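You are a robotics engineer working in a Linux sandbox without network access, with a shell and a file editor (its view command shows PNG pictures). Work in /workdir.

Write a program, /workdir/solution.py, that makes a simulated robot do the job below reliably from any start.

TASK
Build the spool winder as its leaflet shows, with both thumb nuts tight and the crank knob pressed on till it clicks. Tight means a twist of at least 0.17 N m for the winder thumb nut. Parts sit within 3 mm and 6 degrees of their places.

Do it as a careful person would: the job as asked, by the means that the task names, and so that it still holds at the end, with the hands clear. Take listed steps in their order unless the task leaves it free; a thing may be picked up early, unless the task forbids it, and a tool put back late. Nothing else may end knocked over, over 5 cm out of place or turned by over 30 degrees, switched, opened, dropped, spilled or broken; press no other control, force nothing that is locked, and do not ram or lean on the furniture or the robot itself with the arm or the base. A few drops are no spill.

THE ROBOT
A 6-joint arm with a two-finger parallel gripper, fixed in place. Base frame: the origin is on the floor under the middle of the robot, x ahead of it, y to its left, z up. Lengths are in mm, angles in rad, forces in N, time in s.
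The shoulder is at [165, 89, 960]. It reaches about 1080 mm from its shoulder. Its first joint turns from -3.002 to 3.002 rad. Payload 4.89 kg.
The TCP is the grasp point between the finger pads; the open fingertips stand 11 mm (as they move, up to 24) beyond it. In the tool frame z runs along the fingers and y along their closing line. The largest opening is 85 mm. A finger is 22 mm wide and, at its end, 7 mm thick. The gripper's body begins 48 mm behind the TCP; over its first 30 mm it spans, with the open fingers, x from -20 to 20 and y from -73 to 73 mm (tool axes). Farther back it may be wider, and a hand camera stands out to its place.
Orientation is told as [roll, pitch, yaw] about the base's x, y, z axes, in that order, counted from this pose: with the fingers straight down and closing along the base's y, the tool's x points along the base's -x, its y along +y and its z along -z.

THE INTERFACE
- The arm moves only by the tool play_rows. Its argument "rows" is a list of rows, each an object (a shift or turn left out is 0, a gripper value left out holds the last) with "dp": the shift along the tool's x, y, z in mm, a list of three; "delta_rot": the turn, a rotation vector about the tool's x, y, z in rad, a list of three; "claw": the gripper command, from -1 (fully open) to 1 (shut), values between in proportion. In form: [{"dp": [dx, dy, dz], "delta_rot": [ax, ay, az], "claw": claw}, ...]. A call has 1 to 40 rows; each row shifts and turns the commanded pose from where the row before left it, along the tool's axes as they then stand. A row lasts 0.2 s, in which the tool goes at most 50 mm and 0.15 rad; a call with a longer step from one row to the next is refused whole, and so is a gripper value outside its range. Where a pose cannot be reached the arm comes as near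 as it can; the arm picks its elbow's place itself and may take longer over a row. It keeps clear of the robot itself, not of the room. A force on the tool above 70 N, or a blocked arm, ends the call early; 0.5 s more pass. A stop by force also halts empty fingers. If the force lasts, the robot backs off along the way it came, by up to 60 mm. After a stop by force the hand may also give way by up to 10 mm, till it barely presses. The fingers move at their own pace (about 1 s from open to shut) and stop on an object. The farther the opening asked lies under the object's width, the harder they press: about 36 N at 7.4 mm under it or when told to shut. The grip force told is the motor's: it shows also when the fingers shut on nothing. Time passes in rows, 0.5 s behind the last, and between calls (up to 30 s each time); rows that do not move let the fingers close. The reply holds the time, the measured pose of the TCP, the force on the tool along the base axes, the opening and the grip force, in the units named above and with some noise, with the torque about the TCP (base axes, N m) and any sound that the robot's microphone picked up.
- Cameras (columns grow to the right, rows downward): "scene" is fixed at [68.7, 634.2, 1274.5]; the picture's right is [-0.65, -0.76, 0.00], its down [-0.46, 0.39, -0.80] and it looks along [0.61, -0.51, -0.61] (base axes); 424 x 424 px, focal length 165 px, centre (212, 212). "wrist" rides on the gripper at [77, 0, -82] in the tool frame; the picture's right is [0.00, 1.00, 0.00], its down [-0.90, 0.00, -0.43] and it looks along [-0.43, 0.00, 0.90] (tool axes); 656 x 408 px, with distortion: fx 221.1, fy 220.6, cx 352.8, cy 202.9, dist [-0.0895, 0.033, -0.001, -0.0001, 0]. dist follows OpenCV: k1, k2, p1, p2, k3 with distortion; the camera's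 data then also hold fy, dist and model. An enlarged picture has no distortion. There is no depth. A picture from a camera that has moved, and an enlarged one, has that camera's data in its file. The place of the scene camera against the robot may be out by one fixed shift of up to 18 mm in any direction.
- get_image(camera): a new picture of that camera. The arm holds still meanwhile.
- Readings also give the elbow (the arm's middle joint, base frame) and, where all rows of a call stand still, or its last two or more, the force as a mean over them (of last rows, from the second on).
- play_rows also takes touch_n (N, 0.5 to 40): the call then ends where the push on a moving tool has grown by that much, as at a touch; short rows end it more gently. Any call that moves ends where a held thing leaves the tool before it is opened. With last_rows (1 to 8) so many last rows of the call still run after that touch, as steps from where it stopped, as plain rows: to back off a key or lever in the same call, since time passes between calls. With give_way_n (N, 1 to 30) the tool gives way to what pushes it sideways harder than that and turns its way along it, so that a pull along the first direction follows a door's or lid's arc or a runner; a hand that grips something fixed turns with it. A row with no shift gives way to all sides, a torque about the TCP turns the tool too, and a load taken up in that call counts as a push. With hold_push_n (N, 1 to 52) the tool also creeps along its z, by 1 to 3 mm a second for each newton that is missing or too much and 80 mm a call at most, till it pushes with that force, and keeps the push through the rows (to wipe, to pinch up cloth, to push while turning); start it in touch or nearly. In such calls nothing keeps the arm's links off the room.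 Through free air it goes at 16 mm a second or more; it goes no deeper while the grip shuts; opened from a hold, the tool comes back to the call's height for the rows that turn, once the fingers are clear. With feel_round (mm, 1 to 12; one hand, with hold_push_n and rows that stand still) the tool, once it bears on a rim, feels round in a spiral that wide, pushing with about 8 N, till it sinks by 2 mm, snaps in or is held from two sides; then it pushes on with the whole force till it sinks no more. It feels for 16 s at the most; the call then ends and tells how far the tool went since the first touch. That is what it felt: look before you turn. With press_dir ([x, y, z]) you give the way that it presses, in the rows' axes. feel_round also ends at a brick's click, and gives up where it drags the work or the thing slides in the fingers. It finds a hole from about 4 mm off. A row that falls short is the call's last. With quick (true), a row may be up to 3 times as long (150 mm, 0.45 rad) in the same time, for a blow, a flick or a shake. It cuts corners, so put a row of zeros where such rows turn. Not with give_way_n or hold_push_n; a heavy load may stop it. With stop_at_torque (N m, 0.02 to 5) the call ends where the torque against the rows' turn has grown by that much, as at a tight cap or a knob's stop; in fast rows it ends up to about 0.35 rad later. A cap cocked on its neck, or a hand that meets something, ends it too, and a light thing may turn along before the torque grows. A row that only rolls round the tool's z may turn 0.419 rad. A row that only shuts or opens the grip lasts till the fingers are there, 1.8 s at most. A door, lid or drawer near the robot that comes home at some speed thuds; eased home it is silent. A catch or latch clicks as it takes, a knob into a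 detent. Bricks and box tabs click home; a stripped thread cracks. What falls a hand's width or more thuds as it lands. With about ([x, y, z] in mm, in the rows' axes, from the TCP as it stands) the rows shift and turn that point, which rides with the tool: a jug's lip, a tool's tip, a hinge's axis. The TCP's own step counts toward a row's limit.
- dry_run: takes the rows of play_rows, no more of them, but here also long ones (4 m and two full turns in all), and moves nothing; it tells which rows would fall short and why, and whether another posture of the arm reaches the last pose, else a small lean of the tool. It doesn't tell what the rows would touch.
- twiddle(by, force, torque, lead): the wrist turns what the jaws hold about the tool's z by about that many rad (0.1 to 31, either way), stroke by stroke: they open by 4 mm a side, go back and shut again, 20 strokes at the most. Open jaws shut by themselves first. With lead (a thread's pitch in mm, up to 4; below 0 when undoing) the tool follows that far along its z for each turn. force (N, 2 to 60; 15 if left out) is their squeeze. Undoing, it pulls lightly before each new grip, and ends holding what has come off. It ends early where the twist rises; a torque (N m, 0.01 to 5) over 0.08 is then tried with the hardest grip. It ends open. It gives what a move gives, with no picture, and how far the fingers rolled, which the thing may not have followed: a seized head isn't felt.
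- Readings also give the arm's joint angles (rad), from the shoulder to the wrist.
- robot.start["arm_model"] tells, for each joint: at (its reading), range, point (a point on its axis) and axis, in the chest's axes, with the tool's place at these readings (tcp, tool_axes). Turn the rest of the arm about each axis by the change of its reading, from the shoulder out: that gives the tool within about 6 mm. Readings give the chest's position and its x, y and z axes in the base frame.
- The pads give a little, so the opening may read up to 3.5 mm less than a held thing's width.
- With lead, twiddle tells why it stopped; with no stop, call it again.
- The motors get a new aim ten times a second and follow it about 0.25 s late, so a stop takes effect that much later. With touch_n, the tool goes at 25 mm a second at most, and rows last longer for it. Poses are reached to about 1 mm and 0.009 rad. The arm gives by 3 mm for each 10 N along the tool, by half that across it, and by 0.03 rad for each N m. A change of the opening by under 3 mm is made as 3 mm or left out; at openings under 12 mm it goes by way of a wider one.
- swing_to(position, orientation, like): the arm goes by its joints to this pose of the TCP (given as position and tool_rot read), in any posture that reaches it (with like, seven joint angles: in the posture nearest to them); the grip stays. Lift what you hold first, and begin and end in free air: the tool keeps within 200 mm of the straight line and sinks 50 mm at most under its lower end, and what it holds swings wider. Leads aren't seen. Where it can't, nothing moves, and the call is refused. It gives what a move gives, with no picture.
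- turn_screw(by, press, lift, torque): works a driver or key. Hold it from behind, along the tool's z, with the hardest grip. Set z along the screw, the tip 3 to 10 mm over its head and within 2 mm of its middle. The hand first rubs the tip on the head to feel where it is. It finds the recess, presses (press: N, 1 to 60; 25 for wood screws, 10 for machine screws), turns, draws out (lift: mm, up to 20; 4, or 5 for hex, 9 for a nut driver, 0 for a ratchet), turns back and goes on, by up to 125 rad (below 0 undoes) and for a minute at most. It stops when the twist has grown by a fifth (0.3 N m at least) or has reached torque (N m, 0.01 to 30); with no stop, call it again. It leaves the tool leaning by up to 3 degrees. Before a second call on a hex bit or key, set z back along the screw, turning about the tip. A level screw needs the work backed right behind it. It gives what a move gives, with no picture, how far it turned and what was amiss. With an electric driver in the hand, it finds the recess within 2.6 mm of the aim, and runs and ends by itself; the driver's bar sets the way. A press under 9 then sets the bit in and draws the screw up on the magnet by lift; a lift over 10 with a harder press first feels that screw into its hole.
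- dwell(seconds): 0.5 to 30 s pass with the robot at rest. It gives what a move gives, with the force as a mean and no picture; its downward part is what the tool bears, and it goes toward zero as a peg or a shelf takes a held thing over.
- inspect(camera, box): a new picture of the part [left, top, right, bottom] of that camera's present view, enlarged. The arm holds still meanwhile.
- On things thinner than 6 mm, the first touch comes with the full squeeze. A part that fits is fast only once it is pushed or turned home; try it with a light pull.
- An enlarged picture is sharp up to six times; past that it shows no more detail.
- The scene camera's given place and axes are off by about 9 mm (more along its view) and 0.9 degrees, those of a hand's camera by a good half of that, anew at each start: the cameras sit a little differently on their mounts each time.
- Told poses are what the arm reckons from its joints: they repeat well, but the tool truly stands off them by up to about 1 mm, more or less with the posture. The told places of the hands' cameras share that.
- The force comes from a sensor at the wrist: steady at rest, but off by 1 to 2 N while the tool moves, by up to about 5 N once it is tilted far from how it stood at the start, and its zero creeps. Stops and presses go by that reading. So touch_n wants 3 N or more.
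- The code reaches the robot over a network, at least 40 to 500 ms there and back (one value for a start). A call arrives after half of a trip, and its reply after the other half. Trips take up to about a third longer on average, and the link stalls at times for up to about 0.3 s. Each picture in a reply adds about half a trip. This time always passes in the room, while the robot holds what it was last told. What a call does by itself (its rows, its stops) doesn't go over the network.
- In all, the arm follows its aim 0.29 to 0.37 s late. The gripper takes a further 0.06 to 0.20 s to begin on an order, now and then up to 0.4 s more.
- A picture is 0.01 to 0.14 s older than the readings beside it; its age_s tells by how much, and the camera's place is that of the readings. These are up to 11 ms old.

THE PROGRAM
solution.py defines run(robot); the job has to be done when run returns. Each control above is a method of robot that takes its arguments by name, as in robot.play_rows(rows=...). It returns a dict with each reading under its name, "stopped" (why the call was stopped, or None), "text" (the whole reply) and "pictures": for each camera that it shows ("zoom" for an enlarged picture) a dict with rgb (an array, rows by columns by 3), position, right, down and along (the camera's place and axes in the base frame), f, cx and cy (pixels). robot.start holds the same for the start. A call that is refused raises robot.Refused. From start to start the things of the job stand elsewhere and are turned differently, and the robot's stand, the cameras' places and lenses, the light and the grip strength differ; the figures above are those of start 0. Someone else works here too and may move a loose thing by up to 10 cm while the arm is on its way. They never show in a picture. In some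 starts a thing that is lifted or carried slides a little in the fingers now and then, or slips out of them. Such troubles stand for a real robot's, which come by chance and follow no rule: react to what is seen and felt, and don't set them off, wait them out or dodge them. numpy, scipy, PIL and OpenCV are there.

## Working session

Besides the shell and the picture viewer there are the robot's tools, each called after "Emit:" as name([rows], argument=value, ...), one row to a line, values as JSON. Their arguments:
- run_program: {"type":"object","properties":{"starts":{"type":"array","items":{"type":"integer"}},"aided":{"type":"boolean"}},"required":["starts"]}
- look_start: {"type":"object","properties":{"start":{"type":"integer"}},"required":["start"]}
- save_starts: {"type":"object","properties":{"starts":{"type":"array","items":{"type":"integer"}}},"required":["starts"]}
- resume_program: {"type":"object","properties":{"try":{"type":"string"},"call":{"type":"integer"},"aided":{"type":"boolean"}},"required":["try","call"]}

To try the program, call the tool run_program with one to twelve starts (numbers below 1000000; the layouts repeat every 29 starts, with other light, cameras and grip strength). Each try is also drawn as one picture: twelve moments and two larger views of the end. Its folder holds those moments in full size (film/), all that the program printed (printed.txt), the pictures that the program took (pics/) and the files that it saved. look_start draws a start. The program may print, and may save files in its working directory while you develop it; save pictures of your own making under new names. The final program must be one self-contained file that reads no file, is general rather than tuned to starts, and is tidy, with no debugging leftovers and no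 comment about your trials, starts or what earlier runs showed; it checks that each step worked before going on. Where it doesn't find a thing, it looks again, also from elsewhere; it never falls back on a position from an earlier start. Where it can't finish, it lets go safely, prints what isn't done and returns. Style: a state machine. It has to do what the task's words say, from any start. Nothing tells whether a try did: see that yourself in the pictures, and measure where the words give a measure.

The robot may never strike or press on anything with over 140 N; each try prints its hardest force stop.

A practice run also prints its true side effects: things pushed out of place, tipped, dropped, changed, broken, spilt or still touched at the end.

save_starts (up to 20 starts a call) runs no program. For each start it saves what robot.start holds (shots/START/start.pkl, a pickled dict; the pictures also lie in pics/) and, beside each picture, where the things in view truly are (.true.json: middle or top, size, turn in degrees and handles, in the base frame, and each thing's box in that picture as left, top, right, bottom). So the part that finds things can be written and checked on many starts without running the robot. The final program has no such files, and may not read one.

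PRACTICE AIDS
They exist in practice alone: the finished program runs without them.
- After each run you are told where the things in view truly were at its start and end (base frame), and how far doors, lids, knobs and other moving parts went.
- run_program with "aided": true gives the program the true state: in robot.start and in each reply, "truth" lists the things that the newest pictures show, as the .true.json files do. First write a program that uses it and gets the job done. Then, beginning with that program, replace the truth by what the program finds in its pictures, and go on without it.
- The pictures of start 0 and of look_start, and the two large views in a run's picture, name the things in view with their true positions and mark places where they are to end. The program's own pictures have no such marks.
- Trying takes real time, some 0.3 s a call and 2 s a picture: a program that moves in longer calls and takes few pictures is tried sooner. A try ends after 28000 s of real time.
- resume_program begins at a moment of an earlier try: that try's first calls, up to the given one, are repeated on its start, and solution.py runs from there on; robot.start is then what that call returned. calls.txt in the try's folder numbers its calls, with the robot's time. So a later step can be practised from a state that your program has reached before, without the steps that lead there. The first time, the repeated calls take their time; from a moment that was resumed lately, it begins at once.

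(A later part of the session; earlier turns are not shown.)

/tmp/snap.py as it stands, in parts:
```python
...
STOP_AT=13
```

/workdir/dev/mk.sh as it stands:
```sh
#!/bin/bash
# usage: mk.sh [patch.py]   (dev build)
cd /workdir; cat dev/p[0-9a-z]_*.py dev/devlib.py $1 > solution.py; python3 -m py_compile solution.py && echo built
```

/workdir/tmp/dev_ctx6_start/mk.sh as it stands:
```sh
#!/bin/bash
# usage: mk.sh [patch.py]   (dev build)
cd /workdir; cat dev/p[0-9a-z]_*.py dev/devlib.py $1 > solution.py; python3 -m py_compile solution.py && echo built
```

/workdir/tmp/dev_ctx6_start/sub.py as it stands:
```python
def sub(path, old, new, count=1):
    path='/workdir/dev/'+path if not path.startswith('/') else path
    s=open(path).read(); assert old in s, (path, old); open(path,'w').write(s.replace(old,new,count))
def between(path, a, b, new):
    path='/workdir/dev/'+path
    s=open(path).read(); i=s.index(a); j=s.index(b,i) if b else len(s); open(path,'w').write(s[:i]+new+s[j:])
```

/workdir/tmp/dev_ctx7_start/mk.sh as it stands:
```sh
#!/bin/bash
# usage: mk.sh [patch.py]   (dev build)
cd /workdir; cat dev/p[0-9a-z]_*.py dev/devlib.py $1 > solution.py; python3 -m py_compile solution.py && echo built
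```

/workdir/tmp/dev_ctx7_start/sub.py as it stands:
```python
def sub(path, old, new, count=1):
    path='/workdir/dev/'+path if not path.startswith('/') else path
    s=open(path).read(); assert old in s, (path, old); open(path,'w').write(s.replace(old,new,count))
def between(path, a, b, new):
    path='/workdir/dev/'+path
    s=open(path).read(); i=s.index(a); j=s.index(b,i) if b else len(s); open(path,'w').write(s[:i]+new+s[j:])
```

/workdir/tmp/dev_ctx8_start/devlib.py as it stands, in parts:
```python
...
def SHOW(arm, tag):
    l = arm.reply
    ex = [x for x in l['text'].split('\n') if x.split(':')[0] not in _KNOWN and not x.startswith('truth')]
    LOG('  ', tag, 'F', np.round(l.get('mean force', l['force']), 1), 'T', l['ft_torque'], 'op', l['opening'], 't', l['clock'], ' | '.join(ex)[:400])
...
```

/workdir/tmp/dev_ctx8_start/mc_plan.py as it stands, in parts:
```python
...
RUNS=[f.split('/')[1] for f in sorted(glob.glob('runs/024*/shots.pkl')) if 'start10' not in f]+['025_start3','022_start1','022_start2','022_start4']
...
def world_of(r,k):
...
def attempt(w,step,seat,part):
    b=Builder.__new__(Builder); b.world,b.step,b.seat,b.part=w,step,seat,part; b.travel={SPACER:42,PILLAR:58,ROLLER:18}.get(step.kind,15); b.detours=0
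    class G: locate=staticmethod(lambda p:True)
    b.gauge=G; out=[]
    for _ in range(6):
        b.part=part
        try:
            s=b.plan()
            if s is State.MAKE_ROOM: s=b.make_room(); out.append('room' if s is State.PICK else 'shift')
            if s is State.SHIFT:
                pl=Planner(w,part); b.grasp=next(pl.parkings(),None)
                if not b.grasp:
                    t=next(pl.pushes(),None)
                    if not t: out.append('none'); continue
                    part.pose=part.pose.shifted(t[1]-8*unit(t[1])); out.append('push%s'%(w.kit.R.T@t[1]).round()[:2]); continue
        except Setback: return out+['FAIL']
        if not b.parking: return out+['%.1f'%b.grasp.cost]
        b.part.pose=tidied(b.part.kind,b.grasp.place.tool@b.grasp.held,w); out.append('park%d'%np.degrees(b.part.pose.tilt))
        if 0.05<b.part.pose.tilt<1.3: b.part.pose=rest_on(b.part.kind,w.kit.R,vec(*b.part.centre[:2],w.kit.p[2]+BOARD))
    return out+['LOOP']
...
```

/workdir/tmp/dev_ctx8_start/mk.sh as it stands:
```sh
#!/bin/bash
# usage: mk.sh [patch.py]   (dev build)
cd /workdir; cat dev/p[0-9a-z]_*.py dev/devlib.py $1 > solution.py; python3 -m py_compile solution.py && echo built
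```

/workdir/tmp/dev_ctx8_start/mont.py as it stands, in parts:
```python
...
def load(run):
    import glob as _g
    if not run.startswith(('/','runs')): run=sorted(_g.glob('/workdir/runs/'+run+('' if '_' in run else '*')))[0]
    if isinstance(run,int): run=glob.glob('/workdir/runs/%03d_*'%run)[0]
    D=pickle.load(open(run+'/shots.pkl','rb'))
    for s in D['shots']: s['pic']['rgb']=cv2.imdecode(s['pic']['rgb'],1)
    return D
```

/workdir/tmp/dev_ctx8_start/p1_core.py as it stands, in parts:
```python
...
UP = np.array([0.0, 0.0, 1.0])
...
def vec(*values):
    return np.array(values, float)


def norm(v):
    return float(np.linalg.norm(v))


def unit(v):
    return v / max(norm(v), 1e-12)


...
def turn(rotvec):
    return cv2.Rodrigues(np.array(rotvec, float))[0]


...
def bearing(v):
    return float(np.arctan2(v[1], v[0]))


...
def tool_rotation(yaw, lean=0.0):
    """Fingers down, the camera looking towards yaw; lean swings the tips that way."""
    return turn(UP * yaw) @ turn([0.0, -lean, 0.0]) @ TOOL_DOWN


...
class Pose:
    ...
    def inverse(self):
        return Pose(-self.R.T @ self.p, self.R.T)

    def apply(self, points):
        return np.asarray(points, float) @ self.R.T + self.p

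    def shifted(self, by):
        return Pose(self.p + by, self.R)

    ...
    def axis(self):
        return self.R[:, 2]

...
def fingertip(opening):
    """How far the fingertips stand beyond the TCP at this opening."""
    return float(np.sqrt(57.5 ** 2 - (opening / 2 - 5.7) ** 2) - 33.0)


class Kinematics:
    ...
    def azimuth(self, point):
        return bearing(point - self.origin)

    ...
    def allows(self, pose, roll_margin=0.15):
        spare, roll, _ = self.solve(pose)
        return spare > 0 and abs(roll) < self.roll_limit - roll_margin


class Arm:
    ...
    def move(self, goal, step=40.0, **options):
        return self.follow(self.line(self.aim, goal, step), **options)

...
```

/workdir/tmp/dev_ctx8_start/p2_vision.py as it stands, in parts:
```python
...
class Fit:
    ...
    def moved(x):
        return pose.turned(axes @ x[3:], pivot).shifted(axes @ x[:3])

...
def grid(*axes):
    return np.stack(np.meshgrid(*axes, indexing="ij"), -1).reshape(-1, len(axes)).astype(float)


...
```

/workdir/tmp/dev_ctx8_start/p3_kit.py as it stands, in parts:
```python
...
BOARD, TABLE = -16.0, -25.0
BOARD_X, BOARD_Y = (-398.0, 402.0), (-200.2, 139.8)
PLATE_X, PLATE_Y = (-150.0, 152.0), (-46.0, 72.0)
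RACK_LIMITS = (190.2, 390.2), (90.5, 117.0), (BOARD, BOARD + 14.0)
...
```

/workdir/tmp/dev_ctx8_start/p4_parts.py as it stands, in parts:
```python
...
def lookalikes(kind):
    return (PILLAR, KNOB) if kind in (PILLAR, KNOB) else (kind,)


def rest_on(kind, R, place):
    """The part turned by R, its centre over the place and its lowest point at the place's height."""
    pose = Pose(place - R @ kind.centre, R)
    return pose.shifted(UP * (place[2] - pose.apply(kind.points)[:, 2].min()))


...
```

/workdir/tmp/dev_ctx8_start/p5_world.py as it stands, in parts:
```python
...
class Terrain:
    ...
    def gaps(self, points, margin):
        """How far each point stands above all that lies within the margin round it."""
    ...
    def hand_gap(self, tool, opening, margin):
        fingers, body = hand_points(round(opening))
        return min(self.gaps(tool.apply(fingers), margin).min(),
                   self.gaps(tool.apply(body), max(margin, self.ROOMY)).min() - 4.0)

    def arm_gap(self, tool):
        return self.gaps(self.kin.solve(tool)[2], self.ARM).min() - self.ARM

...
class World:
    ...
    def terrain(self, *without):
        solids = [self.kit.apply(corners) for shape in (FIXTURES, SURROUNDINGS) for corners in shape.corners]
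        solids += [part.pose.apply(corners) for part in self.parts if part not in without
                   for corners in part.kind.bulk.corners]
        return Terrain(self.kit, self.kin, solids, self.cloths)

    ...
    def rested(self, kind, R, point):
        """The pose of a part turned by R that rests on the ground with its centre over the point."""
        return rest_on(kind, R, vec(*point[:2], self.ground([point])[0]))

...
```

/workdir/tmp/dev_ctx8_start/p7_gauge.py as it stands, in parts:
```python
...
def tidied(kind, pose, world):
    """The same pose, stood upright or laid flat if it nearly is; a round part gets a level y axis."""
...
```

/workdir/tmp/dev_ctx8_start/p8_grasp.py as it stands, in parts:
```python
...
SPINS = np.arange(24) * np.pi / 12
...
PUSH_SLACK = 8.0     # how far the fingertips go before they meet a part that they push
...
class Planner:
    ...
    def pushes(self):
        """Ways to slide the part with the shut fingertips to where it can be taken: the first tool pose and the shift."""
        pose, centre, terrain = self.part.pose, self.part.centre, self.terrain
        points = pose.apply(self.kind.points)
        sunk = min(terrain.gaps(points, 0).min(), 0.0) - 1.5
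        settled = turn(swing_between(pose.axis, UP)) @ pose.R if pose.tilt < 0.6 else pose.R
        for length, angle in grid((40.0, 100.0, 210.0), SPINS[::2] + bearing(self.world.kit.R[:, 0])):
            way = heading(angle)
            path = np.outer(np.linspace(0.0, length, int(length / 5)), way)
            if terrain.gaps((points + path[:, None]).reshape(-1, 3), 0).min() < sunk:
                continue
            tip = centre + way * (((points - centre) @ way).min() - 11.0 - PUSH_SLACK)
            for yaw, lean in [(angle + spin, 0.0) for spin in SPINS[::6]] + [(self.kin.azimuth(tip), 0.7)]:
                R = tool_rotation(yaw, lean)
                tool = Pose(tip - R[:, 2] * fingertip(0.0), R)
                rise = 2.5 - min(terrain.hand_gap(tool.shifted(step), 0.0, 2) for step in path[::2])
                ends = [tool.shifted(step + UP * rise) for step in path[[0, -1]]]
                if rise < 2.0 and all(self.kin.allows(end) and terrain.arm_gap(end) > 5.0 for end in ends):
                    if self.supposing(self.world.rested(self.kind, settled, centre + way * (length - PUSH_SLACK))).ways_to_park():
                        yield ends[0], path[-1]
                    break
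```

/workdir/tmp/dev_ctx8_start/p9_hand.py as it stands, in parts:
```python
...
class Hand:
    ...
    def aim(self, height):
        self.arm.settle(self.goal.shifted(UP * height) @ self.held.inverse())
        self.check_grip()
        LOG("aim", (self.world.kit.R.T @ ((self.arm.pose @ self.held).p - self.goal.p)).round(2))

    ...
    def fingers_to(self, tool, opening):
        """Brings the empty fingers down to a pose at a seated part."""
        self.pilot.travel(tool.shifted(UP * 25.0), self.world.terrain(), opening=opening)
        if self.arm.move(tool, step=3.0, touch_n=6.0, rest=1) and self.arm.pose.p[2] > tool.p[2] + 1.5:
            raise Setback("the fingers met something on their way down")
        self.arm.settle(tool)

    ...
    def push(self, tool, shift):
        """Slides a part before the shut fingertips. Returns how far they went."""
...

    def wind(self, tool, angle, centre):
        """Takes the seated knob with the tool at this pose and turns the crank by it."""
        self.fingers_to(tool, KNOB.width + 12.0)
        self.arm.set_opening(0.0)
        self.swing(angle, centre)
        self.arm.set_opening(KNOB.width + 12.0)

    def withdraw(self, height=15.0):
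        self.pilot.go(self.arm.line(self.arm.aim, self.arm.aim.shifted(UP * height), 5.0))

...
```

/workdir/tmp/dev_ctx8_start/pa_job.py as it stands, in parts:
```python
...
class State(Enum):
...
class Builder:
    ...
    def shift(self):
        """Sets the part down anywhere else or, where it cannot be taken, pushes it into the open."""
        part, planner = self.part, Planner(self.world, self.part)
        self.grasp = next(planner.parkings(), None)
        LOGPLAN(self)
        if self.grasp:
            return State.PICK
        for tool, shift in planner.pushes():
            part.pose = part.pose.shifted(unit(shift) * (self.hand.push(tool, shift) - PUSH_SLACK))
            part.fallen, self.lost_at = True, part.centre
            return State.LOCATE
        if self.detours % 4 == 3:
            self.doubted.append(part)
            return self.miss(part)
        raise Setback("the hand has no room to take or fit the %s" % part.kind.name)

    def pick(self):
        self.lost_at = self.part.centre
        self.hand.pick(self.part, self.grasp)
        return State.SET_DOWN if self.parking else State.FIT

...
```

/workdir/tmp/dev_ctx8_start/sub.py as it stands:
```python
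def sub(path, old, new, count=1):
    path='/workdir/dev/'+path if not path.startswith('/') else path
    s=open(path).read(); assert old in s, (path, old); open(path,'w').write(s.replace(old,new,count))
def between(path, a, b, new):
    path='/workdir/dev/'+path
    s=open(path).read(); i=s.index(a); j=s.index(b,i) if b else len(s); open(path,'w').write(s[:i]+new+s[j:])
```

```bash
cd /workdir; cat > dev/mc_edge.py <<'EOF'
# planner on parts that have rolled or slid against an edge.  usage: mc_edge.py SEED N STEPS...
import sys; _a=sys.argv; __name__='lib'
exec(open('/workdir/dev/mc_plan.py').read())
def against(w,part,rng):
    kind=part.kind; T=w.terrain(part)
    for _ in range(3000):
        edge=rng.choice(['back','back','front','right','left','rackf','rackb','boardb'])
        x0,x1={'back':PLATE_X,'front':PLATE_X,'right':PLATE_Y,'left':PLATE_Y,'rackf':RACK_LIMITS[0],'rackb':RACK_LIMITS[0],'boardb':(-100,380)}[edge]; u=rng.uniform(x0,x1)
        p,n={'back':((u,PLATE_Y[1]),(0,1)),'front':((u,PLATE_Y[0]),(0,-1)),'right':((PLATE_X[1],u),(1,0)),'left':((PLATE_X[0],u),(-1,0)),
             'rackf':((u,RACK_LIMITS[1][0]),(0,-1)),'rackb':((u,RACK_LIMITS[1][1]),(0,1)),'boardb':((u,BOARD_Y[1]),(0,1))}[edge]
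        if edge=='left' and not kind.name.endswith('gear'): continue
        n=vec(*n,0); lying=kind.lies and (not kind.stands or rng.random()<0.8)
        R=turn(UP*(bearing(n)+rng.choice([-1,1])*np.pi/2+rng.normal()*0.03))@turn([0,np.pi/2,0]) if lying else turn(UP*rng.uniform(0,6.28))
        pose=rest_on(kind,R,vec(*p,TABLE if edge=='boardb' else BOARD)); pts=pose.apply(kind.points)
        low=pts[pts[:,2]<(BOARD if edge=='boardb' else 0)+1]
        pose=pose.shifted(n*(rng.uniform(0,4)+0.3-((low-vec(*p,0))@n).min())); pose=w.kit@pose
        if T.gaps(pose.apply(kind.points),0).min()>-1.0 and norm((pose.apply(kind.centre)-w.kin.origin)[:2])<1065: return tidied(kind,pose,w),edge
rng=np.random.default_rng(int(_a[1]))
for i in range(int(_a[2])):
    r=rng.choice(RUNS); k=int(rng.choice(list(map(int,_a[3:])))); w,step,seat=world_of(r,k)
    part=[p for p in w.parts if not p.placed and p.kind in lookalikes(step.kind)][0]; part.kind=step.kind
    part.pose,edge=against(w,part,rng); c=w.kit.inverse().apply(part.centre); t=time.time()
    print(i,r,k,step.kind.name,edge,c.round().astype(int),'d %.0f tilt %.0f'%(norm((part.centre-w.kin.origin)[:2]),np.degrees(part.pose.tilt)),*attempt(w,step,seat,part),'%.0fs'%(time.time()-t),flush=True)
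EOF
export OMP_NUM_THREADS=1; (timeout 550 python3 dev/mc_edge.py 1 40 17 > /tmp/e1.txt 2>&1 &  timeout 550 python3 dev/mc_edge.py 2 80 0 2 4 10 13 18 19 > /tmp/e2.txt 2>&1; wait); cat /tmp/e1.txt; grep -c . /tmp/e2.txt; grep -E "FAIL|LOOP|none|Error" /tmp/e2.txt
```

```text
0 024_start6 17 guide post back [136  83  -8] d 754 tilt 90 2.2 1s
1 024_start15 17 guide post rackb [272 129  -8] d 863 tilt 90 shift none shift none shift none shift none shift none shift none LOOP 15s
2 024_start7 17 guide post rackb [256 127  -8] d 923 tilt 90 shift none room park90 shift none room park0 shift none shift none LOOP 16s
3 024_start12 17 guide post right [162 -30  -8] d 706 tilt 90 2.1 1s
4 024_start5 17 guide post back [-65  86  -8] d 718 tilt 90 shift push[-100.    0.] 2.2 10s
5 025_start3 17 guide post boardb [248 149 -17] d 824 tilt 90 shift none room park0 shift none shift none shift none shift none LOOP 19s
6 024_start7 17 guide post front [  6 -59  -8] d 625 tilt 90 shift none shift none shift none shift none shift none shift none LOOP 22s
7 024_start5 17 guide post rackb [313 128  -8] d 946 tilt 90 shift none room park90 shift none shift none shift none shift none LOOP 12s
8 022_start2 17 guide post rackb [203 129  -8] d 800 tilt 90 shift none shift none shift none shift none shift none shift none LOOP 30s
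9 024_start14 17 guide post front [  4 -57  -8] d 526 tilt 90 shift none shift none shift none shift none shift none shift none LOOP 22s
10 024_start11 17 guide post back [98 81 -8] d 657 tilt 90 shift none shift none shift none shift none shift none shift none LOOP 21s
11 024_start9 17 guide post rackb [207 130  -8] d 814 tilt 90 shift none room park0 shift none shift none shift none shift none LOOP 25s
12 022_start1 17 guide post front [-67 -57  -8] d 521 tilt 90 shift none shift none shift none shift none shift none shift none LOOP 22s
13 024_start14 17 guide post rackf [357  79  -8] d 835 tilt 90 shift push[40.  0.] park90 2.2 9s
14 024_start15 17 guide post rackb [383 127  -8] d 928 tilt 90 shift none shift none shift none shift none shift none shift none LOOP 15s
15 024_start18 17 guide post boardb [103 151 -17] d 734 tilt 90 shift none shift none shift none shift none shift none shift none LOOP 57s
16 024_start7 17 guide post right [163  52  -8] d 806 tilt 90 park90 2.2 4s
17 024_start15 17 guide post back [82 82 -8] d 732 tilt 90 shift none shift none shift none shift none shift none shift none LOOP 21s
18 024_start14 17 guide post rackb [223 126  -8] d 791 tilt 90 shift none room park0 shift none shift none shift none shift none LOOP 21s
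19 024_start11 17 guide post right [162   4  -8] d 582 tilt 90 shift none shift none shift none shift none shift none shift none LOOP 21s
20 024_start12 17 guide post back [47 85 -8] d 726 tilt 90 shift none shift none shift none shift none shift none shift none LOOP 22s
21 024_start15 17 guide post rackf [352  81  -8] d 873 tilt 90 shift none room park0 shift none shift none shift none shift none LOOP 18s
22 024_start18 17 guide post rackb [239 126  -8] d 788 tilt 90 shift none room park90 shift none room park0 shift none shift none LOOP 28s
23 022_start2 17 guide post front [ 80 -56  -8] d 580 tilt 90 shift none shift none shift none shift none shift none shift none LOOP 27s
24 024_start9 17 guide post back [51 84 -8] d 696 tilt 90 shift none shift none shift none shift none shift none shift none LOOP 27s
25 024_start5 17 guide post rackb [335 127  -8] d 960 tilt 90 shift none room park90 shift none shift none shift none shift none LOOP 14s
26 024_start18 17 guide post back [-89  82  -8] d 597 tilt 90 shift none shift none shift none shift none shift none shift none LOOP 27s
64
19 022_start4 10 pillar boardb [316 153 -16] d 950 tilt 90 shift none room park90 room park90 park90 1.8 37s
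25 024_start5 0 axle boardb [353 146 -21] d 986 tilt 90 shift none room park90 shift none room park90 room park90 park90 LOOP 94s
```

```bash
cd /workdir; cat > /tmp/e.py <<'EOF'
import sys; sys.path.insert(0,'/workdir/dev')
from sub import *
s=open('/workdir/dev/p8_grasp.py').read()
s+='''
    def drags(self):
        """Ways for the shut fingertips, set on top of a lying part, to roll it from an edge or to tip it
        onto its foot: the tool pose for the first touch and the shift.
        """
        kind, pose, terrain = self.kind, self.part.pose, self.terrain
        along, middle = unit(pose.axis * vec(1, 1, 0)), pose.apply(UP * np.mean(kind.zone))
        ways = [side * np.cross(along, UP) for side in (1, -1)] if kind.lies else [-along]
        for way in ways if abs(pose.axis[2]) < 0.3 else ():
            if kind.lies and terrain.gaps(pose.apply(kind.points) + 12.0 * way, 0).min() < -2.5:
                continue
            for ahead, yaw in grid(np.arange(-5.0, 8.0), bearing(way) + vec(0.0, np.pi)):
                tool = Pose(middle + way * ahead + UP * (kind.width / 2 + fingertip(0.0)), tool_rotation(yaw))
                ends = [tool, tool.shifted(way * 2.0 * (10.0 - ahead))]
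                if all(terrain.hand_gap(end, 0.0, 1) > 1.5 and self.kin.allows(end) and terrain.arm_gap(end) > 5.0 for end in ends):
                    yield tool, ends[1].p - tool.p
'''
open('/workdir/dev/p8_grasp.py','w').write(s)
sub('p9_hand.py','''    def wind(self, tool''','''    def drag(self, tool, shift):
        """Sets the shut fingertips lightly on a part and moves them aside."""
        self.fingers_to(tool.shifted(UP * 6.0), 0.0)
        if self.arm.move(tool.shifted(UP * -3.0), step=0.7, touch_n=4.0):
            SHOW(self.arm, "drag touch %.1f" % (self.arm.pose.p[2] - tool.p[2]))
            self.arm.move(self.arm.aim.shifted(shift - UP * 0.6), step=1.5, touch_n=12.0)
            SHOW(self.arm, "drag %.0f" % norm(shift))
        self.withdraw(30.0)

    def wind(self, tool''')
sub('pa_job.py','''        """Sets the part down anywhere else or, where it cannot be taken, pushes it into the open."""''','''        """Sets the part down anywhere else or, where it cannot be taken, pushes or rolls it into the open."""''')
sub('pa_job.py','''            part.pose = part.pose.shifted(unit(shift) * (self.hand.push(tool, shift) - PUSH_SLACK))
            part.fallen, self.lost_at = True, part.centre
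            return State.LOCATE
''','''            return self.moved(unit(shift) * (self.hand.push(tool, shift) - PUSH_SLACK))
        for tool, shift in planner.drags():
            self.hand.drag(tool, shift)
            return self.moved(shift / 2)
''')
sub('pa_job.py','''    def pick(self):
        self.lost_at''','''    def moved(self, shift):
        """Has the part measured anew after it was moved by about this shift."""
        part = self.part
        part.pose, part.fallen = part.pose.shifted(shift), True
        self.lost_at = part.centre
        return State.LOCATE

    def pick(self):
        self.lost_at''')
sub('mc_plan.py','''                    if not t: out.append('none'); continue
''','''                    if not t:
                        t=next(pl.drags(),None)
                        if not t: out.append('none'); continue
                        part.pose=w.rested(part.kind,part.pose.R,part.centre+t[1]/2); out.append('drag%s'%(w.kit.R.T@t[1]).round()[:2]); continue
''')
EOF
python3 /tmp/e.py; export OMP_NUM_THREADS=1; (timeout 500 python3 dev/mc_edge.py 1 40 17 > /tmp/e1.txt 2>&1 &  timeout 500 python3 dev/mc_edge.py 3 40 17 > /tmp/e2.txt 2>&1; wait); cat /tmp/e1.txt; grep -c . /tmp/e2.txt; grep -E "FAIL|LOOP|none|Error" /tmp/e2.txt
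```

```text
0 024_start6 17 guide post back [136  83  -8] d 754 tilt 90 2.2 1s
1 024_start15 17 guide post rackb [272 129  -8] d 863 tilt 90 shift drag[-0. 30.] shift drag[-0. 30.] shift drag[-0. 30.] 2.7 11s
2 024_start7 17 guide post rackb [256 127  -8] d 923 tilt 90 shift none room park90 shift none room park0 shift none shift none LOOP 17s
3 024_start12 17 guide post right [162 -30  -8] d 706 tilt 90 2.1 2s
4 024_start5 17 guide post back [-65  86  -8] d 718 tilt 90 shift push[-100.    0.] 2.2 11s
5 025_start3 17 guide post boardb [248 149 -17] d 824 tilt 90 shift drag[ 0. 30.] room park0 shift drag[ -0. -30.] shift drag[ 0. 30.] shift drag[ -0. -30.] shift drag[ 0. 30.] LOOP 34s
6 024_start7 17 guide post front [  6 -59  -8] d 625 tilt 90 shift drag[  1. -16.] shift push[210.   0.] 2.1 16s
7 024_start5 17 guide post rackb [313 128  -8] d 946 tilt 90 shift none room park90 shift none shift none shift none shift none LOOP 14s
8 022_start2 17 guide post rackb [203 129  -8] d 800 tilt 90 shift drag[-0. 30.] shift drag[-0. 30.] shift push[210.   0.] park90 2.2 21s
9 024_start14 17 guide post front [  4 -57  -8] d 526 tilt 90 shift drag[  0. -16.] shift push[210.   0.] 2.1 17s
10 024_start11 17 guide post back [98 81 -8] d 657 tilt 90 shift none shift none shift none shift none shift none shift none LOOP 25s
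11 024_start9 17 guide post rackb [207 130  -8] d 814 tilt 90 shift drag[-1. 30.] room park0 shift drag[-1. 30.] shift drag[-1. 30.] park90 2.2 28s
12 022_start1 17 guide post front [-67 -57  -8] d 521 tilt 90 shift drag[  0. -16.] shift push[-100.    0.] 2.2 16s
13 024_start14 17 guide post rackf [357  79  -8] d 835 tilt 90 shift push[40.  0.] park90 2.2 10s
14 024_start15 17 guide post rackb [383 127  -8] d 928 tilt 90 shift none shift none shift none shift none shift none shift none LOOP 18s
15 024_start18 17 guide post boardb [103 151 -17] d 734 tilt 90 shift drag[-0. 30.] 3.2 12s
16 024_start7 17 guide post right [163  52  -8] d 806 tilt 90 park90 2.2 5s
17 024_start15 17 guide post back [82 82 -8] d 732 tilt 90 shift drag[ 1. 14.] shift push[-210.   -0.] park90 2.1 19s
18 024_start14 17 guide post rackb [223 126  -8] d 791 tilt 90 shift drag[ 0. 30.] room park0 shift drag[ 0. 30.] shift push[210.   0.] 2.6 23s
19 024_start11 17 guide post right [162   4  -8] d 582 tilt 90 shift none shift none shift none shift none shift none shift none LOOP 25s
20 024_start12 17 guide post back [47 85 -8] d 726 tilt 90 shift drag[ 0. 18.] shift push[-210.    0.] 2.2 15s
21 024_start15 17 guide post rackf [352  81  -8] d 873 tilt 90 shift drag[  0. -30.] room park0 shift drag[-0. 30.] shift drag[  0. -30.] shift drag[-0. 30.] shift drag[  0. -30.] LOOP 24s
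22 024_start18 17 guide post rackb [239 126  -8] d 788 tilt 90 shift drag[ 0. 30.] room park90 shift drag[ 0. 30.] shift drag[ 0. 30.] 2.6 27s
23 022_start2 17 guide post front [ 80 -56  -8] d 580 tilt 90 shift none shift none shift none shift none shift none shift none LOOP 27s
24 024_start9 17 guide post back [51 84 -8] d 696 tilt 90 shift drag[ 1. 18.] shift drag[ 1. 30.] 2.1 16s
25 024_start5 17 guide post rackb [335 127  -8] d 960 tilt 90 shift none room park90 shift none shift none shift none shift none LOOP 14s
26 024_start18 17 guide post back [-89  82  -8] d 597 tilt 90 shift drag[-0. 14.] shift push[-100.   -0.] 2.2 15s
27 024_start9 17 guide post front [ 24 -58  -8] d 558 tilt 90 shift drag[ -0. -14.] shift push[210.   0.] 2.1 17s
28 022_start4 17 guide post rackf [310  79  -8] d 889 tilt 90 shift drag[ -0. -30.] park90 2.2 10s
33
3 024_start6 17 guide post back [139  83  -8] d 755 tilt 90 shift none shift none shift none shift none shift none shift none LOOP 24s
5 024_start11 17 guide post back [119  83  -8] d 658 tilt 90 shift none shift none shift none shift none shift none shift none LOOP 25s
12 024_start12 17 guide post rackb [340 128  -8] d 943 tilt 90 shift none room park0 shift none shift none shift none shift none LOOP 15s
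16 024_start18 17 guide post rackf [362  81  -8] d 839 tilt 90 shift drag[ -0. -30.] room park0 shift drag[ 0. 30.] room park90 shift drag[ -0. -30.] shift drag[ 0. 30.] LOOP 31s
24 024_start12 17 guide post rackb [339 130  -8] d 944 tilt 90 shift none room park0 shift none shift none shift none shift none LOOP 14s
```

```bash
cd /workdir; cat > /tmp/e.py <<'EOF'
import sys; sys.path.insert(0,'/workdir/dev')
from sub import *
s=open('/workdir/dev/p8_grasp.py').read()
s=s[:s.index('    def drags(self)')]+'''    def drags(self):
        """Ways for the shut fingertips, set on top of a lying part, to roll it from an edge or to tip it
        onto its foot: the tool pose for the first touch and the shift.
        """
        kind, pose, terrain = self.kind, self.part.pose, self.terrain
        if abs(pose.axis[2]) > 0.3:
            return

        def room(way):
            return sum(terrain.gaps(pose.apply(kind.points) + length * way, 0).min() > -2.5 for length in range(4, 64, 4))

        along = unit(pose.axis * vec(1, 1, 0))
        way = max((np.cross(along, UP), np.cross(UP, along)), key=room) if kind.lies else -along
        top = pose.apply(UP * np.mean(kind.zone)) + UP * kind.width / 2
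        for roll, spin, lean in grid(np.arange(15.0, 2.0, -1.0), SPINS, (0.0, 0.3)):
            R = tool_rotation(bearing(way) + spin, lean * (abs(np.cos(spin)) < 0.1))
            ahead = 11.0 * abs(np.cos(spin)) + 7.0 * abs(np.sin(spin)) - 1.0 - roll
            tool = Pose(top + way * ahead - R[:, 2] * fingertip(0.0) + UP * 11.0 * abs(R[2, 0]), R)
            ends = [tool, tool.shifted(way * 2.0 * roll)]
            if ahead > -5.5 and all(terrain.hand_gap(end, 0.0, 1) > 1.5 and self.kin.allows(end) and terrain.arm_gap(end) > 5.0
                                    for end in ends):
                yield tool, way * 2.0 * roll
'''
open('/workdir/dev/p8_grasp.py','w').write(s)
EOF
python3 /tmp/e.py; export OMP_NUM_THREADS=1; (timeout 500 python3 dev/mc_edge.py 1 40 17 > /tmp/e1.txt 2>&1 &  timeout 500 python3 dev/mc_edge.py 3 40 17 > /tmp/e2.txt 2>&1; wait); cat /tmp/e1.txt; grep -c . /tmp/e2.txt; grep -E "FAIL|LOOP|none|Error" /tmp/e2.txt
```

```text
0 024_start6 17 guide post back [136  83  -8] d 754 tilt 90 2.2 1s
1 024_start15 17 guide post rackb [272 129  -8] d 863 tilt 90 shift drag[-0. 30.] shift drag[-0. 30.] shift drag[-0. 30.] 2.7 11s
2 024_start7 17 guide post rackb [256 127  -8] d 923 tilt 90 shift drag[ 0. 22.] room park90 shift drag[ 0. 22.] shift drag[ 0. 22.] shift drag[0. 6.] shift none LOOP 17s
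3 024_start12 17 guide post right [162 -30  -8] d 706 tilt 90 2.1 2s
4 024_start5 17 guide post back [-65  86  -8] d 718 tilt 90 shift push[-100.    0.] 2.2 11s
5 025_start3 17 guide post boardb [248 149 -17] d 824 tilt 90 shift drag[ 0. 30.] room park0 shift drag[ 0. 30.] park90 2.2 22s
6 024_start7 17 guide post front [  6 -59  -8] d 625 tilt 90 shift drag[  1. -22.] shift push[210.   0.] 2.1 17s
7 024_start5 17 guide post rackb [313 128  -8] d 946 tilt 90 shift drag[-0. 20.] room park90 shift none shift none shift none shift none LOOP 15s
8 022_start2 17 guide post rackb [203 129  -8] d 800 tilt 90 shift drag[-0. 30.] shift drag[-0. 30.] shift push[210.   0.] park90 2.2 22s
9 024_start14 17 guide post front [  4 -57  -8] d 526 tilt 90 shift drag[  0. -16.] shift push[210.   0.] 2.1 16s
10 024_start11 17 guide post back [98 81 -8] d 657 tilt 90 shift drag[-0. 12.] shift drag[-0. 24.] 2.6 10s
11 024_start9 17 guide post rackb [207 130  -8] d 814 tilt 90 shift drag[-1. 30.] room park0 shift drag[-1. 30.] shift drag[-1. 30.] park90 2.2 27s
12 022_start1 17 guide post front [-67 -57  -8] d 521 tilt 90 shift drag[  0. -16.] shift push[-100.    0.] 2.2 15s
13 024_start14 17 guide post rackf [357  79  -8] d 835 tilt 90 shift push[40.  0.] park90 2.2 10s
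14 024_start15 17 guide post rackb [383 127  -8] d 928 tilt 90 shift drag[-0. 22.] shift drag[-0. 22.] shift drag[-0. 16.] shift none shift none shift none LOOP 16s
15 024_start18 17 guide post boardb [103 151 -17] d 734 tilt 90 shift drag[-0. 30.] 3.2 13s
16 024_start7 17 guide post right [163  52  -8] d 806 tilt 90 park90 2.2 4s
17 024_start15 17 guide post back [82 82 -8] d 732 tilt 90 shift drag[ 1. 14.] shift push[-210.   -0.] park90 2.1 19s
18 024_start14 17 guide post rackb [223 126  -8] d 791 tilt 90 shift drag[ 0. 30.] room park0 shift drag[ 0. 30.] shift push[210.   0.] 2.6 22s
19 024_start11 17 guide post right [162   4  -8] d 582 tilt 90 shift none shift none shift none shift none shift none shift none LOOP 26s
20 024_start12 17 guide post back [47 85 -8] d 726 tilt 90 shift drag[ 0. 18.] shift push[-210.    0.] 2.2 14s
21 024_start15 17 guide post rackf [352  81  -8] d 873 tilt 90 shift drag[  0. -30.] room park0 shift drag[  0. -30.] 2.6 13s
22 024_start18 17 guide post rackb [239 126  -8] d 788 tilt 90 shift drag[ 0. 30.] room park90 shift drag[ 0. 30.] shift drag[ 0. 30.] 2.6 28s
23 022_start2 17 guide post front [ 80 -56  -8] d 580 tilt 90 shift none shift none shift none shift none shift none shift none LOOP 26s
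24 024_start9 17 guide post back [51 84 -8] d 696 tilt 90 shift drag[ 1. 18.] shift drag[ 1. 30.] 2.1 16s
25 024_start5 17 guide post rackb [335 127  -8] d 960 tilt 90 shift none room park90 shift none shift none shift none shift none LOOP 14s
26 024_start18 17 guide post back [-89  82  -8] d 597 tilt 90 shift drag[-0. 14.] shift push[-100.   -0.] 2.2 14s
27 024_start9 17 guide post front [ 24 -58  -8] d 558 tilt 90 shift drag[ -0. -16.] shift push[210.   0.] 2.1 17s
28 022_start4 17 guide post rackf [310  79  -8] d 889 tilt 90 shift drag[ -0. -30.] park90 2.2 11s
29 024_start18 17 guide post back [-86  82  -8] d 598 tilt 90 shift drag[ 0. 14.] shift push[-100.   -0.] 2.4 15s
30 024_start15 17 guide post rackb [249 126  -8] d 849 tilt 90 shift drag[-0. 30.] shift drag[-0. 30.] shift drag[-0. 30.] 2.7 11s
31 025_start3 17 guide post back [-29  84  -8] d 650 tilt 90 shift drag[ 0. 18.] shift push[-100.    0.] park90 2.1 18s
36
12 024_start12 17 guide post rackb [340 128  -8] d 943 tilt 90 shift drag[-0. 22.] room park0 shift drag[-0. 22.] shift drag[-0. 12.] shift none shift none LOOP 16s
24 024_start12 17 guide post rackb [339 130  -8] d 944 tilt 90 shift drag[-1. 22.] room park0 shift drag[-1. 22.] shift none shift none shift none LOOP 14s
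```

```bash
cd /workdir; cat > /tmp/e.py <<'EOF'
import sys; sys.path.insert(0,'/workdir/dev')
from sub import *
sub('p8_grasp.py','(40.0, 100.0, 210.0)','(40.0, 100.0, 210.0, 290.0)')
s=open('/workdir/dev/p8_grasp.py').read()
s=s[:s.index('        top = pose.apply(UP * np.mean(kind.zone))')]+'''        top = pose.apply(UP * np.mean(kind.zone)) + UP * (kind.width / 2 + fingertip(0.0))
        for roll, spin in grid(np.arange(15.0, 2.0, -1.0), SPINS):
            ahead = 11.0 * abs(np.cos(spin)) + 7.0 * abs(np.sin(spin)) - 1.0 - roll
            ends = [Pose(top + way * length, tool_rotation(bearing(way) + spin)) for length in (ahead, ahead + 2.0 * roll)]
            if ahead > -5.5 and all(terrain.hand_gap(end, 0.0, 1) > 1.5 and self.kin.allows(end) and terrain.arm_gap(end) > 5.0
                                    for end in ends):
                yield ends[0], way * 2.0 * roll
'''
open('/workdir/dev/p8_grasp.py','w').write(s)
EOF
python3 /tmp/e.py; export OMP_NUM_THREADS=1; (timeout 560 python3 dev/mc_edge.py 1 40 17 > /tmp/e1.txt 2>&1 &  timeout 560 python3 dev/mc_edge.py 3 40 17 > /tmp/e2.txt 2>&1; wait); grep -E "290|LOOP" /tmp/e1.txt; grep -c . /tmp/e1.txt /tmp/e2.txt; grep -E "290|FAIL|LOOP|none|Error" /tmp/e2.txt
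```

```text
2 024_start7 17 guide post rackb [256 127  -8] d 923 tilt 90 shift none room park90 shift none room park0 shift none shift none LOOP 17s
7 024_start5 17 guide post rackb [313 128  -8] d 946 tilt 90 shift none room park90 shift none shift none shift none shift none LOOP 14s
14 024_start15 17 guide post rackb [383 127  -8] d 928 tilt 90 shift none shift none shift none shift none shift none shift none LOOP 17s
19 024_start11 17 guide post right [162   4  -8] d 582 tilt 90 shift none shift none shift none shift none shift none shift none LOOP 24s
23 022_start2 17 guide post front [ 80 -56  -8] d 580 tilt 90 shift none shift none shift none shift none shift none shift none LOOP 27s
24 024_start9 17 guide post back [51 84 -8] d 696 tilt 90 shift drag[ 1. 18.] shift push[-290.    0.] 2.1 18s
25 024_start5 17 guide post rackb [335 127  -8] d 960 tilt 90 shift none room park90 shift none shift none shift none shift none LOOP 15s
/tmp/e1.txt:37
/tmp/e2.txt:39
12 024_start12 17 guide post rackb [340 128  -8] d 943 tilt 90 shift none room park0 shift none shift none shift none shift none LOOP 15s
24 024_start12 17 guide post rackb [339 130  -8] d 944 tilt 90 shift none room park0 shift none shift none shift none shift none LOOP 14s
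36 024_start13 17 guide post front [ 63 -58  -8] d 536 tilt 90 shift none shift none shift none shift none shift none shift none LOOP 28s
```

```bash
cd /workdir; cat > /tmp/e.py <<'EOF'
import sys; sys.path.insert(0,'/workdir/dev')
from sub import *
sub('p8_grasp.py','''            for yaw, lean in [(angle + spin, 0.0) for spin in SPINS[::6]] + [(self.kin.azimuth(tip), 0.7)]:
                R = tool_rotation(yaw, lean)
                tool = Pose(tip - R[:, 2] * fingertip(0.0), R)
''','''            turns = [tool_rotation(angle + spin) for spin in SPINS[::6]] + [tool_rotation(self.kin.azimuth(tip), 0.7)]
            for aside, R in product((0.0, 5.0, -5.0), turns):
                tool = Pose(tip + aside * np.cross(UP, way) - R[:, 2] * fingertip(0.0), R)
''')
EOF
python3 /tmp/e.py; export OMP_NUM_THREADS=1; (timeout 560 python3 dev/mc_edge.py 1 40 17 > /tmp/e1.txt 2>&1 &  timeout 560 python3 dev/mc_edge.py 3 40 17 > /tmp/e2.txt 2>&1; wait); cat /tmp/e1.txt; grep -c . /tmp/e1.txt /tmp/e2.txt; grep -E "290|FAIL|LOOP|none|Error" /tmp/e2.txt
```

```text
0 024_start6 17 guide post back [136  83  -8] d 754 tilt 90 2.2 1s
1 024_start15 17 guide post rackb [272 129  -8] d 863 tilt 90 shift push[-100.    0.] 2.1 8s
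2 024_start7 17 guide post rackb [256 127  -8] d 923 tilt 90 shift none room park90 shift none room park0 shift none shift none LOOP 21s
3 024_start12 17 guide post right [162 -30  -8] d 706 tilt 90 2.1 2s
4 024_start5 17 guide post back [-65  86  -8] d 718 tilt 90 shift push[-100.    0.] 2.2 11s
5 025_start3 17 guide post boardb [248 149 -17] d 824 tilt 90 shift push[210.  -0.] park90 2.2 15s
6 024_start7 17 guide post front [  6 -59  -8] d 625 tilt 90 shift push[210.   0.] 2.2 12s
7 024_start5 17 guide post rackb [313 128  -8] d 946 tilt 90 shift none room park90 shift none shift none shift none shift none LOOP 16s
8 022_start2 17 guide post rackb [203 129  -8] d 800 tilt 90 shift push[-40.   0.] park90 2.2 11s
9 024_start14 17 guide post front [  4 -57  -8] d 526 tilt 90 shift push[210.   0.] 2.1 13s
10 024_start11 17 guide post back [98 81 -8] d 657 tilt 90 shift drag[-0. 12.] shift drag[-0. 24.] 2.6 12s
11 024_start9 17 guide post rackb [207 130  -8] d 814 tilt 90 shift push[-100.   -0.] 2.1 11s
12 022_start1 17 guide post front [-67 -57  -8] d 521 tilt 90 shift push[-100.    0.] 2.2 11s
13 024_start14 17 guide post rackf [357  79  -8] d 835 tilt 90 shift push[40.  0.] park90 2.2 10s
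14 024_start15 17 guide post rackb [383 127  -8] d 928 tilt 90 shift none shift none shift none shift none shift none shift none LOOP 25s
15 024_start18 17 guide post boardb [103 151 -17] d 734 tilt 90 shift drag[-0. 30.] 3.2 15s
16 024_start7 17 guide post right [163  52  -8] d 806 tilt 90 park90 2.2 5s
17 024_start15 17 guide post back [82 82 -8] d 732 tilt 90 shift push[100.  -0.] park90 2.1 13s
18 024_start14 17 guide post rackb [223 126  -8] d 791 tilt 90 shift push[-40.  -0.] 2.1 9s
19 024_start11 17 guide post right [162   4  -8] d 582 tilt 90 shift none shift none shift none shift none shift none shift none LOOP 28s
20 024_start12 17 guide post back [47 85 -8] d 726 tilt 90 shift push[-210.    0.] 2.2 12s
21 024_start15 17 guide post rackf [352  81  -8] d 873 tilt 90 shift drag[  0. -30.] room park0 shift drag[  0. -30.] 2.6 16s
22 024_start18 17 guide post rackb [239 126  -8] d 788 tilt 90 shift push[-40.   0.] 2.5 10s
23 022_start2 17 guide post front [ 80 -56  -8] d 580 tilt 90 shift push[100.   0.] park90 2.2 13s
24 024_start9 17 guide post back [51 84 -8] d 696 tilt 90 shift push[100.   0.] 2.2 9s
25 024_start5 17 guide post rackb [335 127  -8] d 960 tilt 90 shift none room park90 shift none shift none shift none shift none LOOP 16s
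26 024_start18 17 guide post back [-89  82  -8] d 597 tilt 90 shift push[-100.   -0.] park90 2.0 18s
27 024_start9 17 guide post front [ 24 -58  -8] d 558 tilt 90 shift push[210.   0.] 2.1 13s
28 022_start4 17 guide post rackf [310  79  -8] d 889 tilt 90 shift drag[ -0. -30.] park90 2.2 13s
29 024_start18 17 guide post back [-86  82  -8] d 598 tilt 90 shift push[-100.   -0.] park90 2.0 18s
30 024_start15 17 guide post rackb [249 126  -8] d 849 tilt 90 shift push[-40.  -0.] park90 2.1 11s
31 025_start3 17 guide post back [-29  84  -8] d 650 tilt 90 shift push[-100.    0.] park90 2.1 15s
32 022_start1 17 guide post back [72 82 -8] d 704 tilt 90 shift push[-210.    0.] 2.6 12s
33 024_start13 17 guide post back [-32  86  -8] d 619 tilt 90 shift push[-100.    0.] park90 2.1 15s
34 022_start1 17 guide post rackf [295  78  -8] d 827 tilt 90 shift push[100.  -0.] park90 2.2 12s
35 024_start15 17 guide post boardb [374 150 -17] d 940 tilt 90 park90 2.1 5s
36 022_start1 17 guide post rackf [266  82  -8] d 812 tilt 90 shift push[-100.    0.] park90 2.2 12s
37 024_start18 17 guide post back [143  84  -8] d 698 tilt 90 2.2 1s
38 022_start2 17 guide post right [162 -21  -8] d 660 tilt 90 park90 2.2 5s
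39 022_start2 17 guide post right [164 -15  -8] d 666 tilt 90 shift drag[8. 0.] shift push[  -0. -100.] park90 2.2 19s
/tmp/e1.txt:40
/tmp/e2.txt:40
12 024_start12 17 guide post rackb [340 128  -8] d 943 tilt 90 shift none room park0 shift none shift none shift none shift none LOOP 19s
24 024_start12 17 guide post rackb [339 130  -8] d 944 tilt 90 shift none room park0 shift none shift none shift none shift none LOOP 16s
```

```bash
cd /workdir; cat dev/resume.py; grep -n "aside" dev/p8_grasp.py | tail -3; grep -n "^==" runs/027_start1/log.txt | tail -22
```

```text
# usage: resume.py RUN STEP [STOP_AT]  -> builds solution.py that starts at that step's SIGHT
import sys,pickle,base64,os
D=pickle.load(open('/workdir/runs/%s/shots.pkl'%sys.argv[1],'rb'))
S=[s for s in D['snaps'] if s['step']==int(sys.argv[2])][0]
open('/tmp/snap.py','w').write('\nSNAP=%r\n'%base64.b64encode(pickle.dumps(S))+('STOP_AT=%s\n'%sys.argv[3] if len(sys.argv)>3 else ''))
os.system('/workdir/dev/mk.sh /tmp/snap.py'); print('call',S['call'])
61:        found.append(Hold(6.0 / (depth + 4.0) + 0.04 * abs(aside), Pose(grip - R @ kind.centre, R), grip, kind.height))
214:            for aside, R in product((0.0, 5.0, -5.0), turns):
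215:                tool = Pose(tip + aside * np.cross(UP, way) - R[:, 2] * fingertip(0.0), R)
200:== 11:RECOVER pillar call 606 clock 1177.1 real 891
202:== 11:SEARCH pillar call 608 clock 1180.1 real 892
212:== 12:SIGHT bridge call 643 clock 1251.0 real 942
222:== 12:RECOVER bridge call 667 clock 1297.3 real 960
227:== 12:SEARCH bridge call 679 clock 1339.3 real 1047
241:== 13:SIGHT thumb nut call 724 clock 1467.8 real 1126
255:== 14:SIGHT thumb nut call 769 clock 1709.7 real 1279
269:== 15:SIGHT crank call 815 clock 1938.7 real 1426
277:== 15:RECOVER crank call 835 clock 1977.5 real 1439
279:== 15:SEARCH crank call 837 clock 1980.5 real 1440
287:== 15:RECOVER crank call 858 clock 2045.5 real 1551
292:== 15:RECOVER crank call 862 clock 2072.1 real 1564
297:== 15:SEARCH crank call 866 clock 2081.8 real 1574
301:== 15:SEARCH crank call 885 clock 2127.2 real 1638
306:== 15:SEARCH crank call 922 clock 2216.3 real 1710
307:== 15:SURVEY crank call 922 clock 2216.3 real 1710
316:== 15:RECOVER crank call 958 clock 2316.3 real 1801
321:== 15:RECOVER crank call 962 clock 2342.3 real 1811
326:== 15:RECOVER crank call 966 clock 2352.4 real 1818
331:== 15:SEARCH crank call 970 clock 2361.9 real 1825
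336:== 15:SEARCH crank call 990 clock 2416.3 real 1889
341:== 15:LEAVE crank call 1027 clock 2514.7 real 1996
```

```bash
cd /workdir; cat > dev/resume2.py <<'EOF'
# usage: resume2.py RUN STEP CALL STOP_AT [EXTRA]  -> solution.py that resumes at CALL with the step's part where it was last located
import sys,pickle,base64,os
D=pickle.load(open('/workdir/runs/%s/shots.pkl'%sys.argv[1],'rb')); k,call=int(sys.argv[2]),int(sys.argv[3])
S=[s for s in D['snaps'] if s['step']==k][0]
st=[s for s in D['states'] if s[1]<=call and s[0].endswith('SHIFT')][-1]
placed=[(n,q,pl,me) for n,q,pl,me in S['parts'] if pl]; old=[p for p in S['parts']]
S['steps']=[None if i is None else [id(p) for p in old if p[2]].index(id(old[i])) for i in S['steps']]
S['parts']=placed+[(n,(p,R),False,False) for n,p,R,pl in st[2] if not pl]; S['call']=call
open('/tmp/snap.py','w').write('\nSNAP=%r\nSTOP_AT=%s\n%s\n'%(base64.b64encode(pickle.dumps(S)),sys.argv[4],sys.argv[5] if len(sys.argv)>5 else ''))
os.system('/workdir/dev/mk.sh /tmp/snap.py')
EOF
python3 dev/resume2.py 028_start35 17 763 17 "Planner.pushes = lambda self: []"
```

```text
built
```

Emit:
resume_program(try="028_start35", call=763, aided=true)

```text
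start 35: the program ran to its end; ended at 2117 s after 94 calls; force stops 0; side effects: none; picture: runs/029_start35/film.png
truly, at the start (base frame, mm): steel axle middle [877.0, 30.0, 776.0], turned -45.0 degrees; steel axle middle [907.0, 0.0, 776.0], turned -45.0 degrees; steel axle middle [936.0, -30.0, 776.0], turned -45.0 degrees; gear spacer middle [824.0, 175.0, 746.0], turned 100.0 degrees; gear spacer middle [824.0, -289.0, 755.0], turned 140.0 degrees; bridge pillar middle [1012.0, 39.0, 757.0], turned -1.0 degrees; bridge pillar middle [1076.0, -44.0, 757.0], turned 168.0 degrees; crank gear middle [407.0, 464.0, 774.0], turned 44.0 degrees; double gear middle [401.0, 279.0, 765.0], turned -57.0 degrees; idler gear middle [429.0, 161.0, 759.0], turned 157.0 degrees; spindle gear middle [507.0, 390.0, 773.0], turned 166.0 degrees; gear bridge middle [568.0, 13.0, 764.0], turned -45.0 degrees; winder crank middle [733.0, -163.0, 763.0], turned 138.0 degrees; spool hub middle [946.0, 140.0, 771.0], turned -24.0 degrees; guide post middle [996.0, -89.0, 810.0], turned -45.0 degrees; guide roller middle [792.0, -187.0, 757.0], turned -131.0 degrees
truly, at the end (base frame, mm): steel axle middle [643.0, 115.0, 780.0], turned -34.0 degrees; crank gear middle [602.0, 156.0, 795.0], turned 26.0 degrees; double gear middle [643.0, 116.0, 781.0], turned -14.0 degrees; gear bridge middle [656.0, 102.0, 804.0], turned -45.0 degrees; winder crank middle [609.0, 141.0, 824.0], turned -64.0 degrees; spool hub middle [713.0, 45.0, 841.0], turned -50.0 degrees; guide post middle [693.0, 147.0, 812.0], turned 78.0 degrees; winder thumb nut middle [560.0, 198.0, 816.0], turned 61.0 degrees; winder thumb nut middle [752.0, 5.0, 816.0], turned -162.0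 degrees; winder base middle [666.0, 110.0, 786.0], turned -45.0 degrees; winder kit board middle [636.0, 79.0, 751.0], turned -45.0 degrees; towel middle [824.0, 289.0, 767.0], its own corners [[781.0, 247.0, 741.0], [875.0, 241.0, 759.0], [795.0, 229.0, 790.0], [742.0, 380.0, 741.0]], 22% lying open
Not done: crank knob, guide roller
calls 857 pics 19 clock 2116.9 real 177
```

```bash
cd /workdir; cut -c1-160 runs/029_start35/log.txt; python3 dev/resume2.py 027_start1 15 862 15
```

```text
== 17:SIGHT guide post call 763 clock 1848.2 real 0
sight q 0.69 [-0.1   0.03  0.03] spin -0
locate guide post 2 False q 0.51 lead 0.08 tilt 90
plan guide post NONE
plan guide post NONE
locate guide post 2 True q 0.56 lead 0.09 tilt 90
plan guide post NONE
plan guide post NONE
   drag touch -1.3 F [ 0.1 -0.1  0.4] T [0.02, -0.01, 0.03] op 0.0 t 1926.0 stopped in row 14: the force on the tool changed by as much as was asked; the comman
   drag 30 F [-0.5 -0.1  0.1] T [0.03, -0.08, 0.01] op 0.0 t 1931.1 
locate guide post 2 True q 0.58 lead 0.12 tilt 90
plan guide post NONE
plan guide post NONE
   drag touch -1.0 F [-0.2  0.5  0.6] T [-0.09, -0.07, 0.03] op 0.0 t 1973.9 stopped in row 14: the force on the tool changed by as much as was asked; the comma
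   drag 30 F [-0.5 -0.1 -0.1] T [0.02, -0.07, 0.02] op 0.0 t 1979.0 
locate guide post 2 True q 0.55 lead 0.09 tilt 90
plan guide post cost 2.80 slant 130 lean 40 40  open 22.0 28.0 drop 0.0 park
last look q 0.61 share 1.00 [-0.05  0.72  0.04]
   grip F [-1.1 -2.5  0.2] T [0.32, -0.13, -0.31] op 15.6 t 2016.0 
in hand q 0.59 share 0.86 [0.23 0.24 0.26] [ 0.6 -0.1 -0. ]
aim [ 0.16 -0.05  5.72]
   lower gap 0.4 F [-1.4 -1.8  1.7] T [0.32, -0.27, -0.01] op 15.6 t 2028.7 stopped in row 7: the force on the tool changed by as much as was asked; the command
locate guide post 2 True q 0.62 lead 0.07 tilt 90
locate guide post 3 True q 0.59 lead 0.09 tilt 90
plan guide post cost 2.51 slant 40 lean 50 40  open 22.0 28.0 drop 0.0 
last look q 0.39 share 1.00 [-0.07  0.21 -0.02]
   grip F [2.  1.1 0.4] T [-0.2, 0.16, 0.11] op 15.6 t 2085.1 
in hand q 0.47 share 0.86 [ 0.74 -0.57  0.08] [ 0.5 -0.2  0. ]
aim [ 0.36 -0.18 14.88]
   lower gap 1.8 F [-1.6 -2.2  1.2] T [0.36, -0.21, -0.25] op 15.6 t 2100.2 stopped in row 11: the force on the tool changed by as much as was asked; the comman
   lower gap 2.0 F [-1.9 -2.5  1. ] T [0.35, -0.19, -0.26] op 15.6 t 2103.1 stopped in row 11: the force on the tool changed by as much as was asked; the comman
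on seat q 0.65 [ 0.13 -0.51  0.22] tilt 0.1
== 17:LEAVE guide post call 856 clock 2114.7 real 177
Not done: crank knob, guide roller
calls 857 pics 19 clock 2116.9 real 177
built
```

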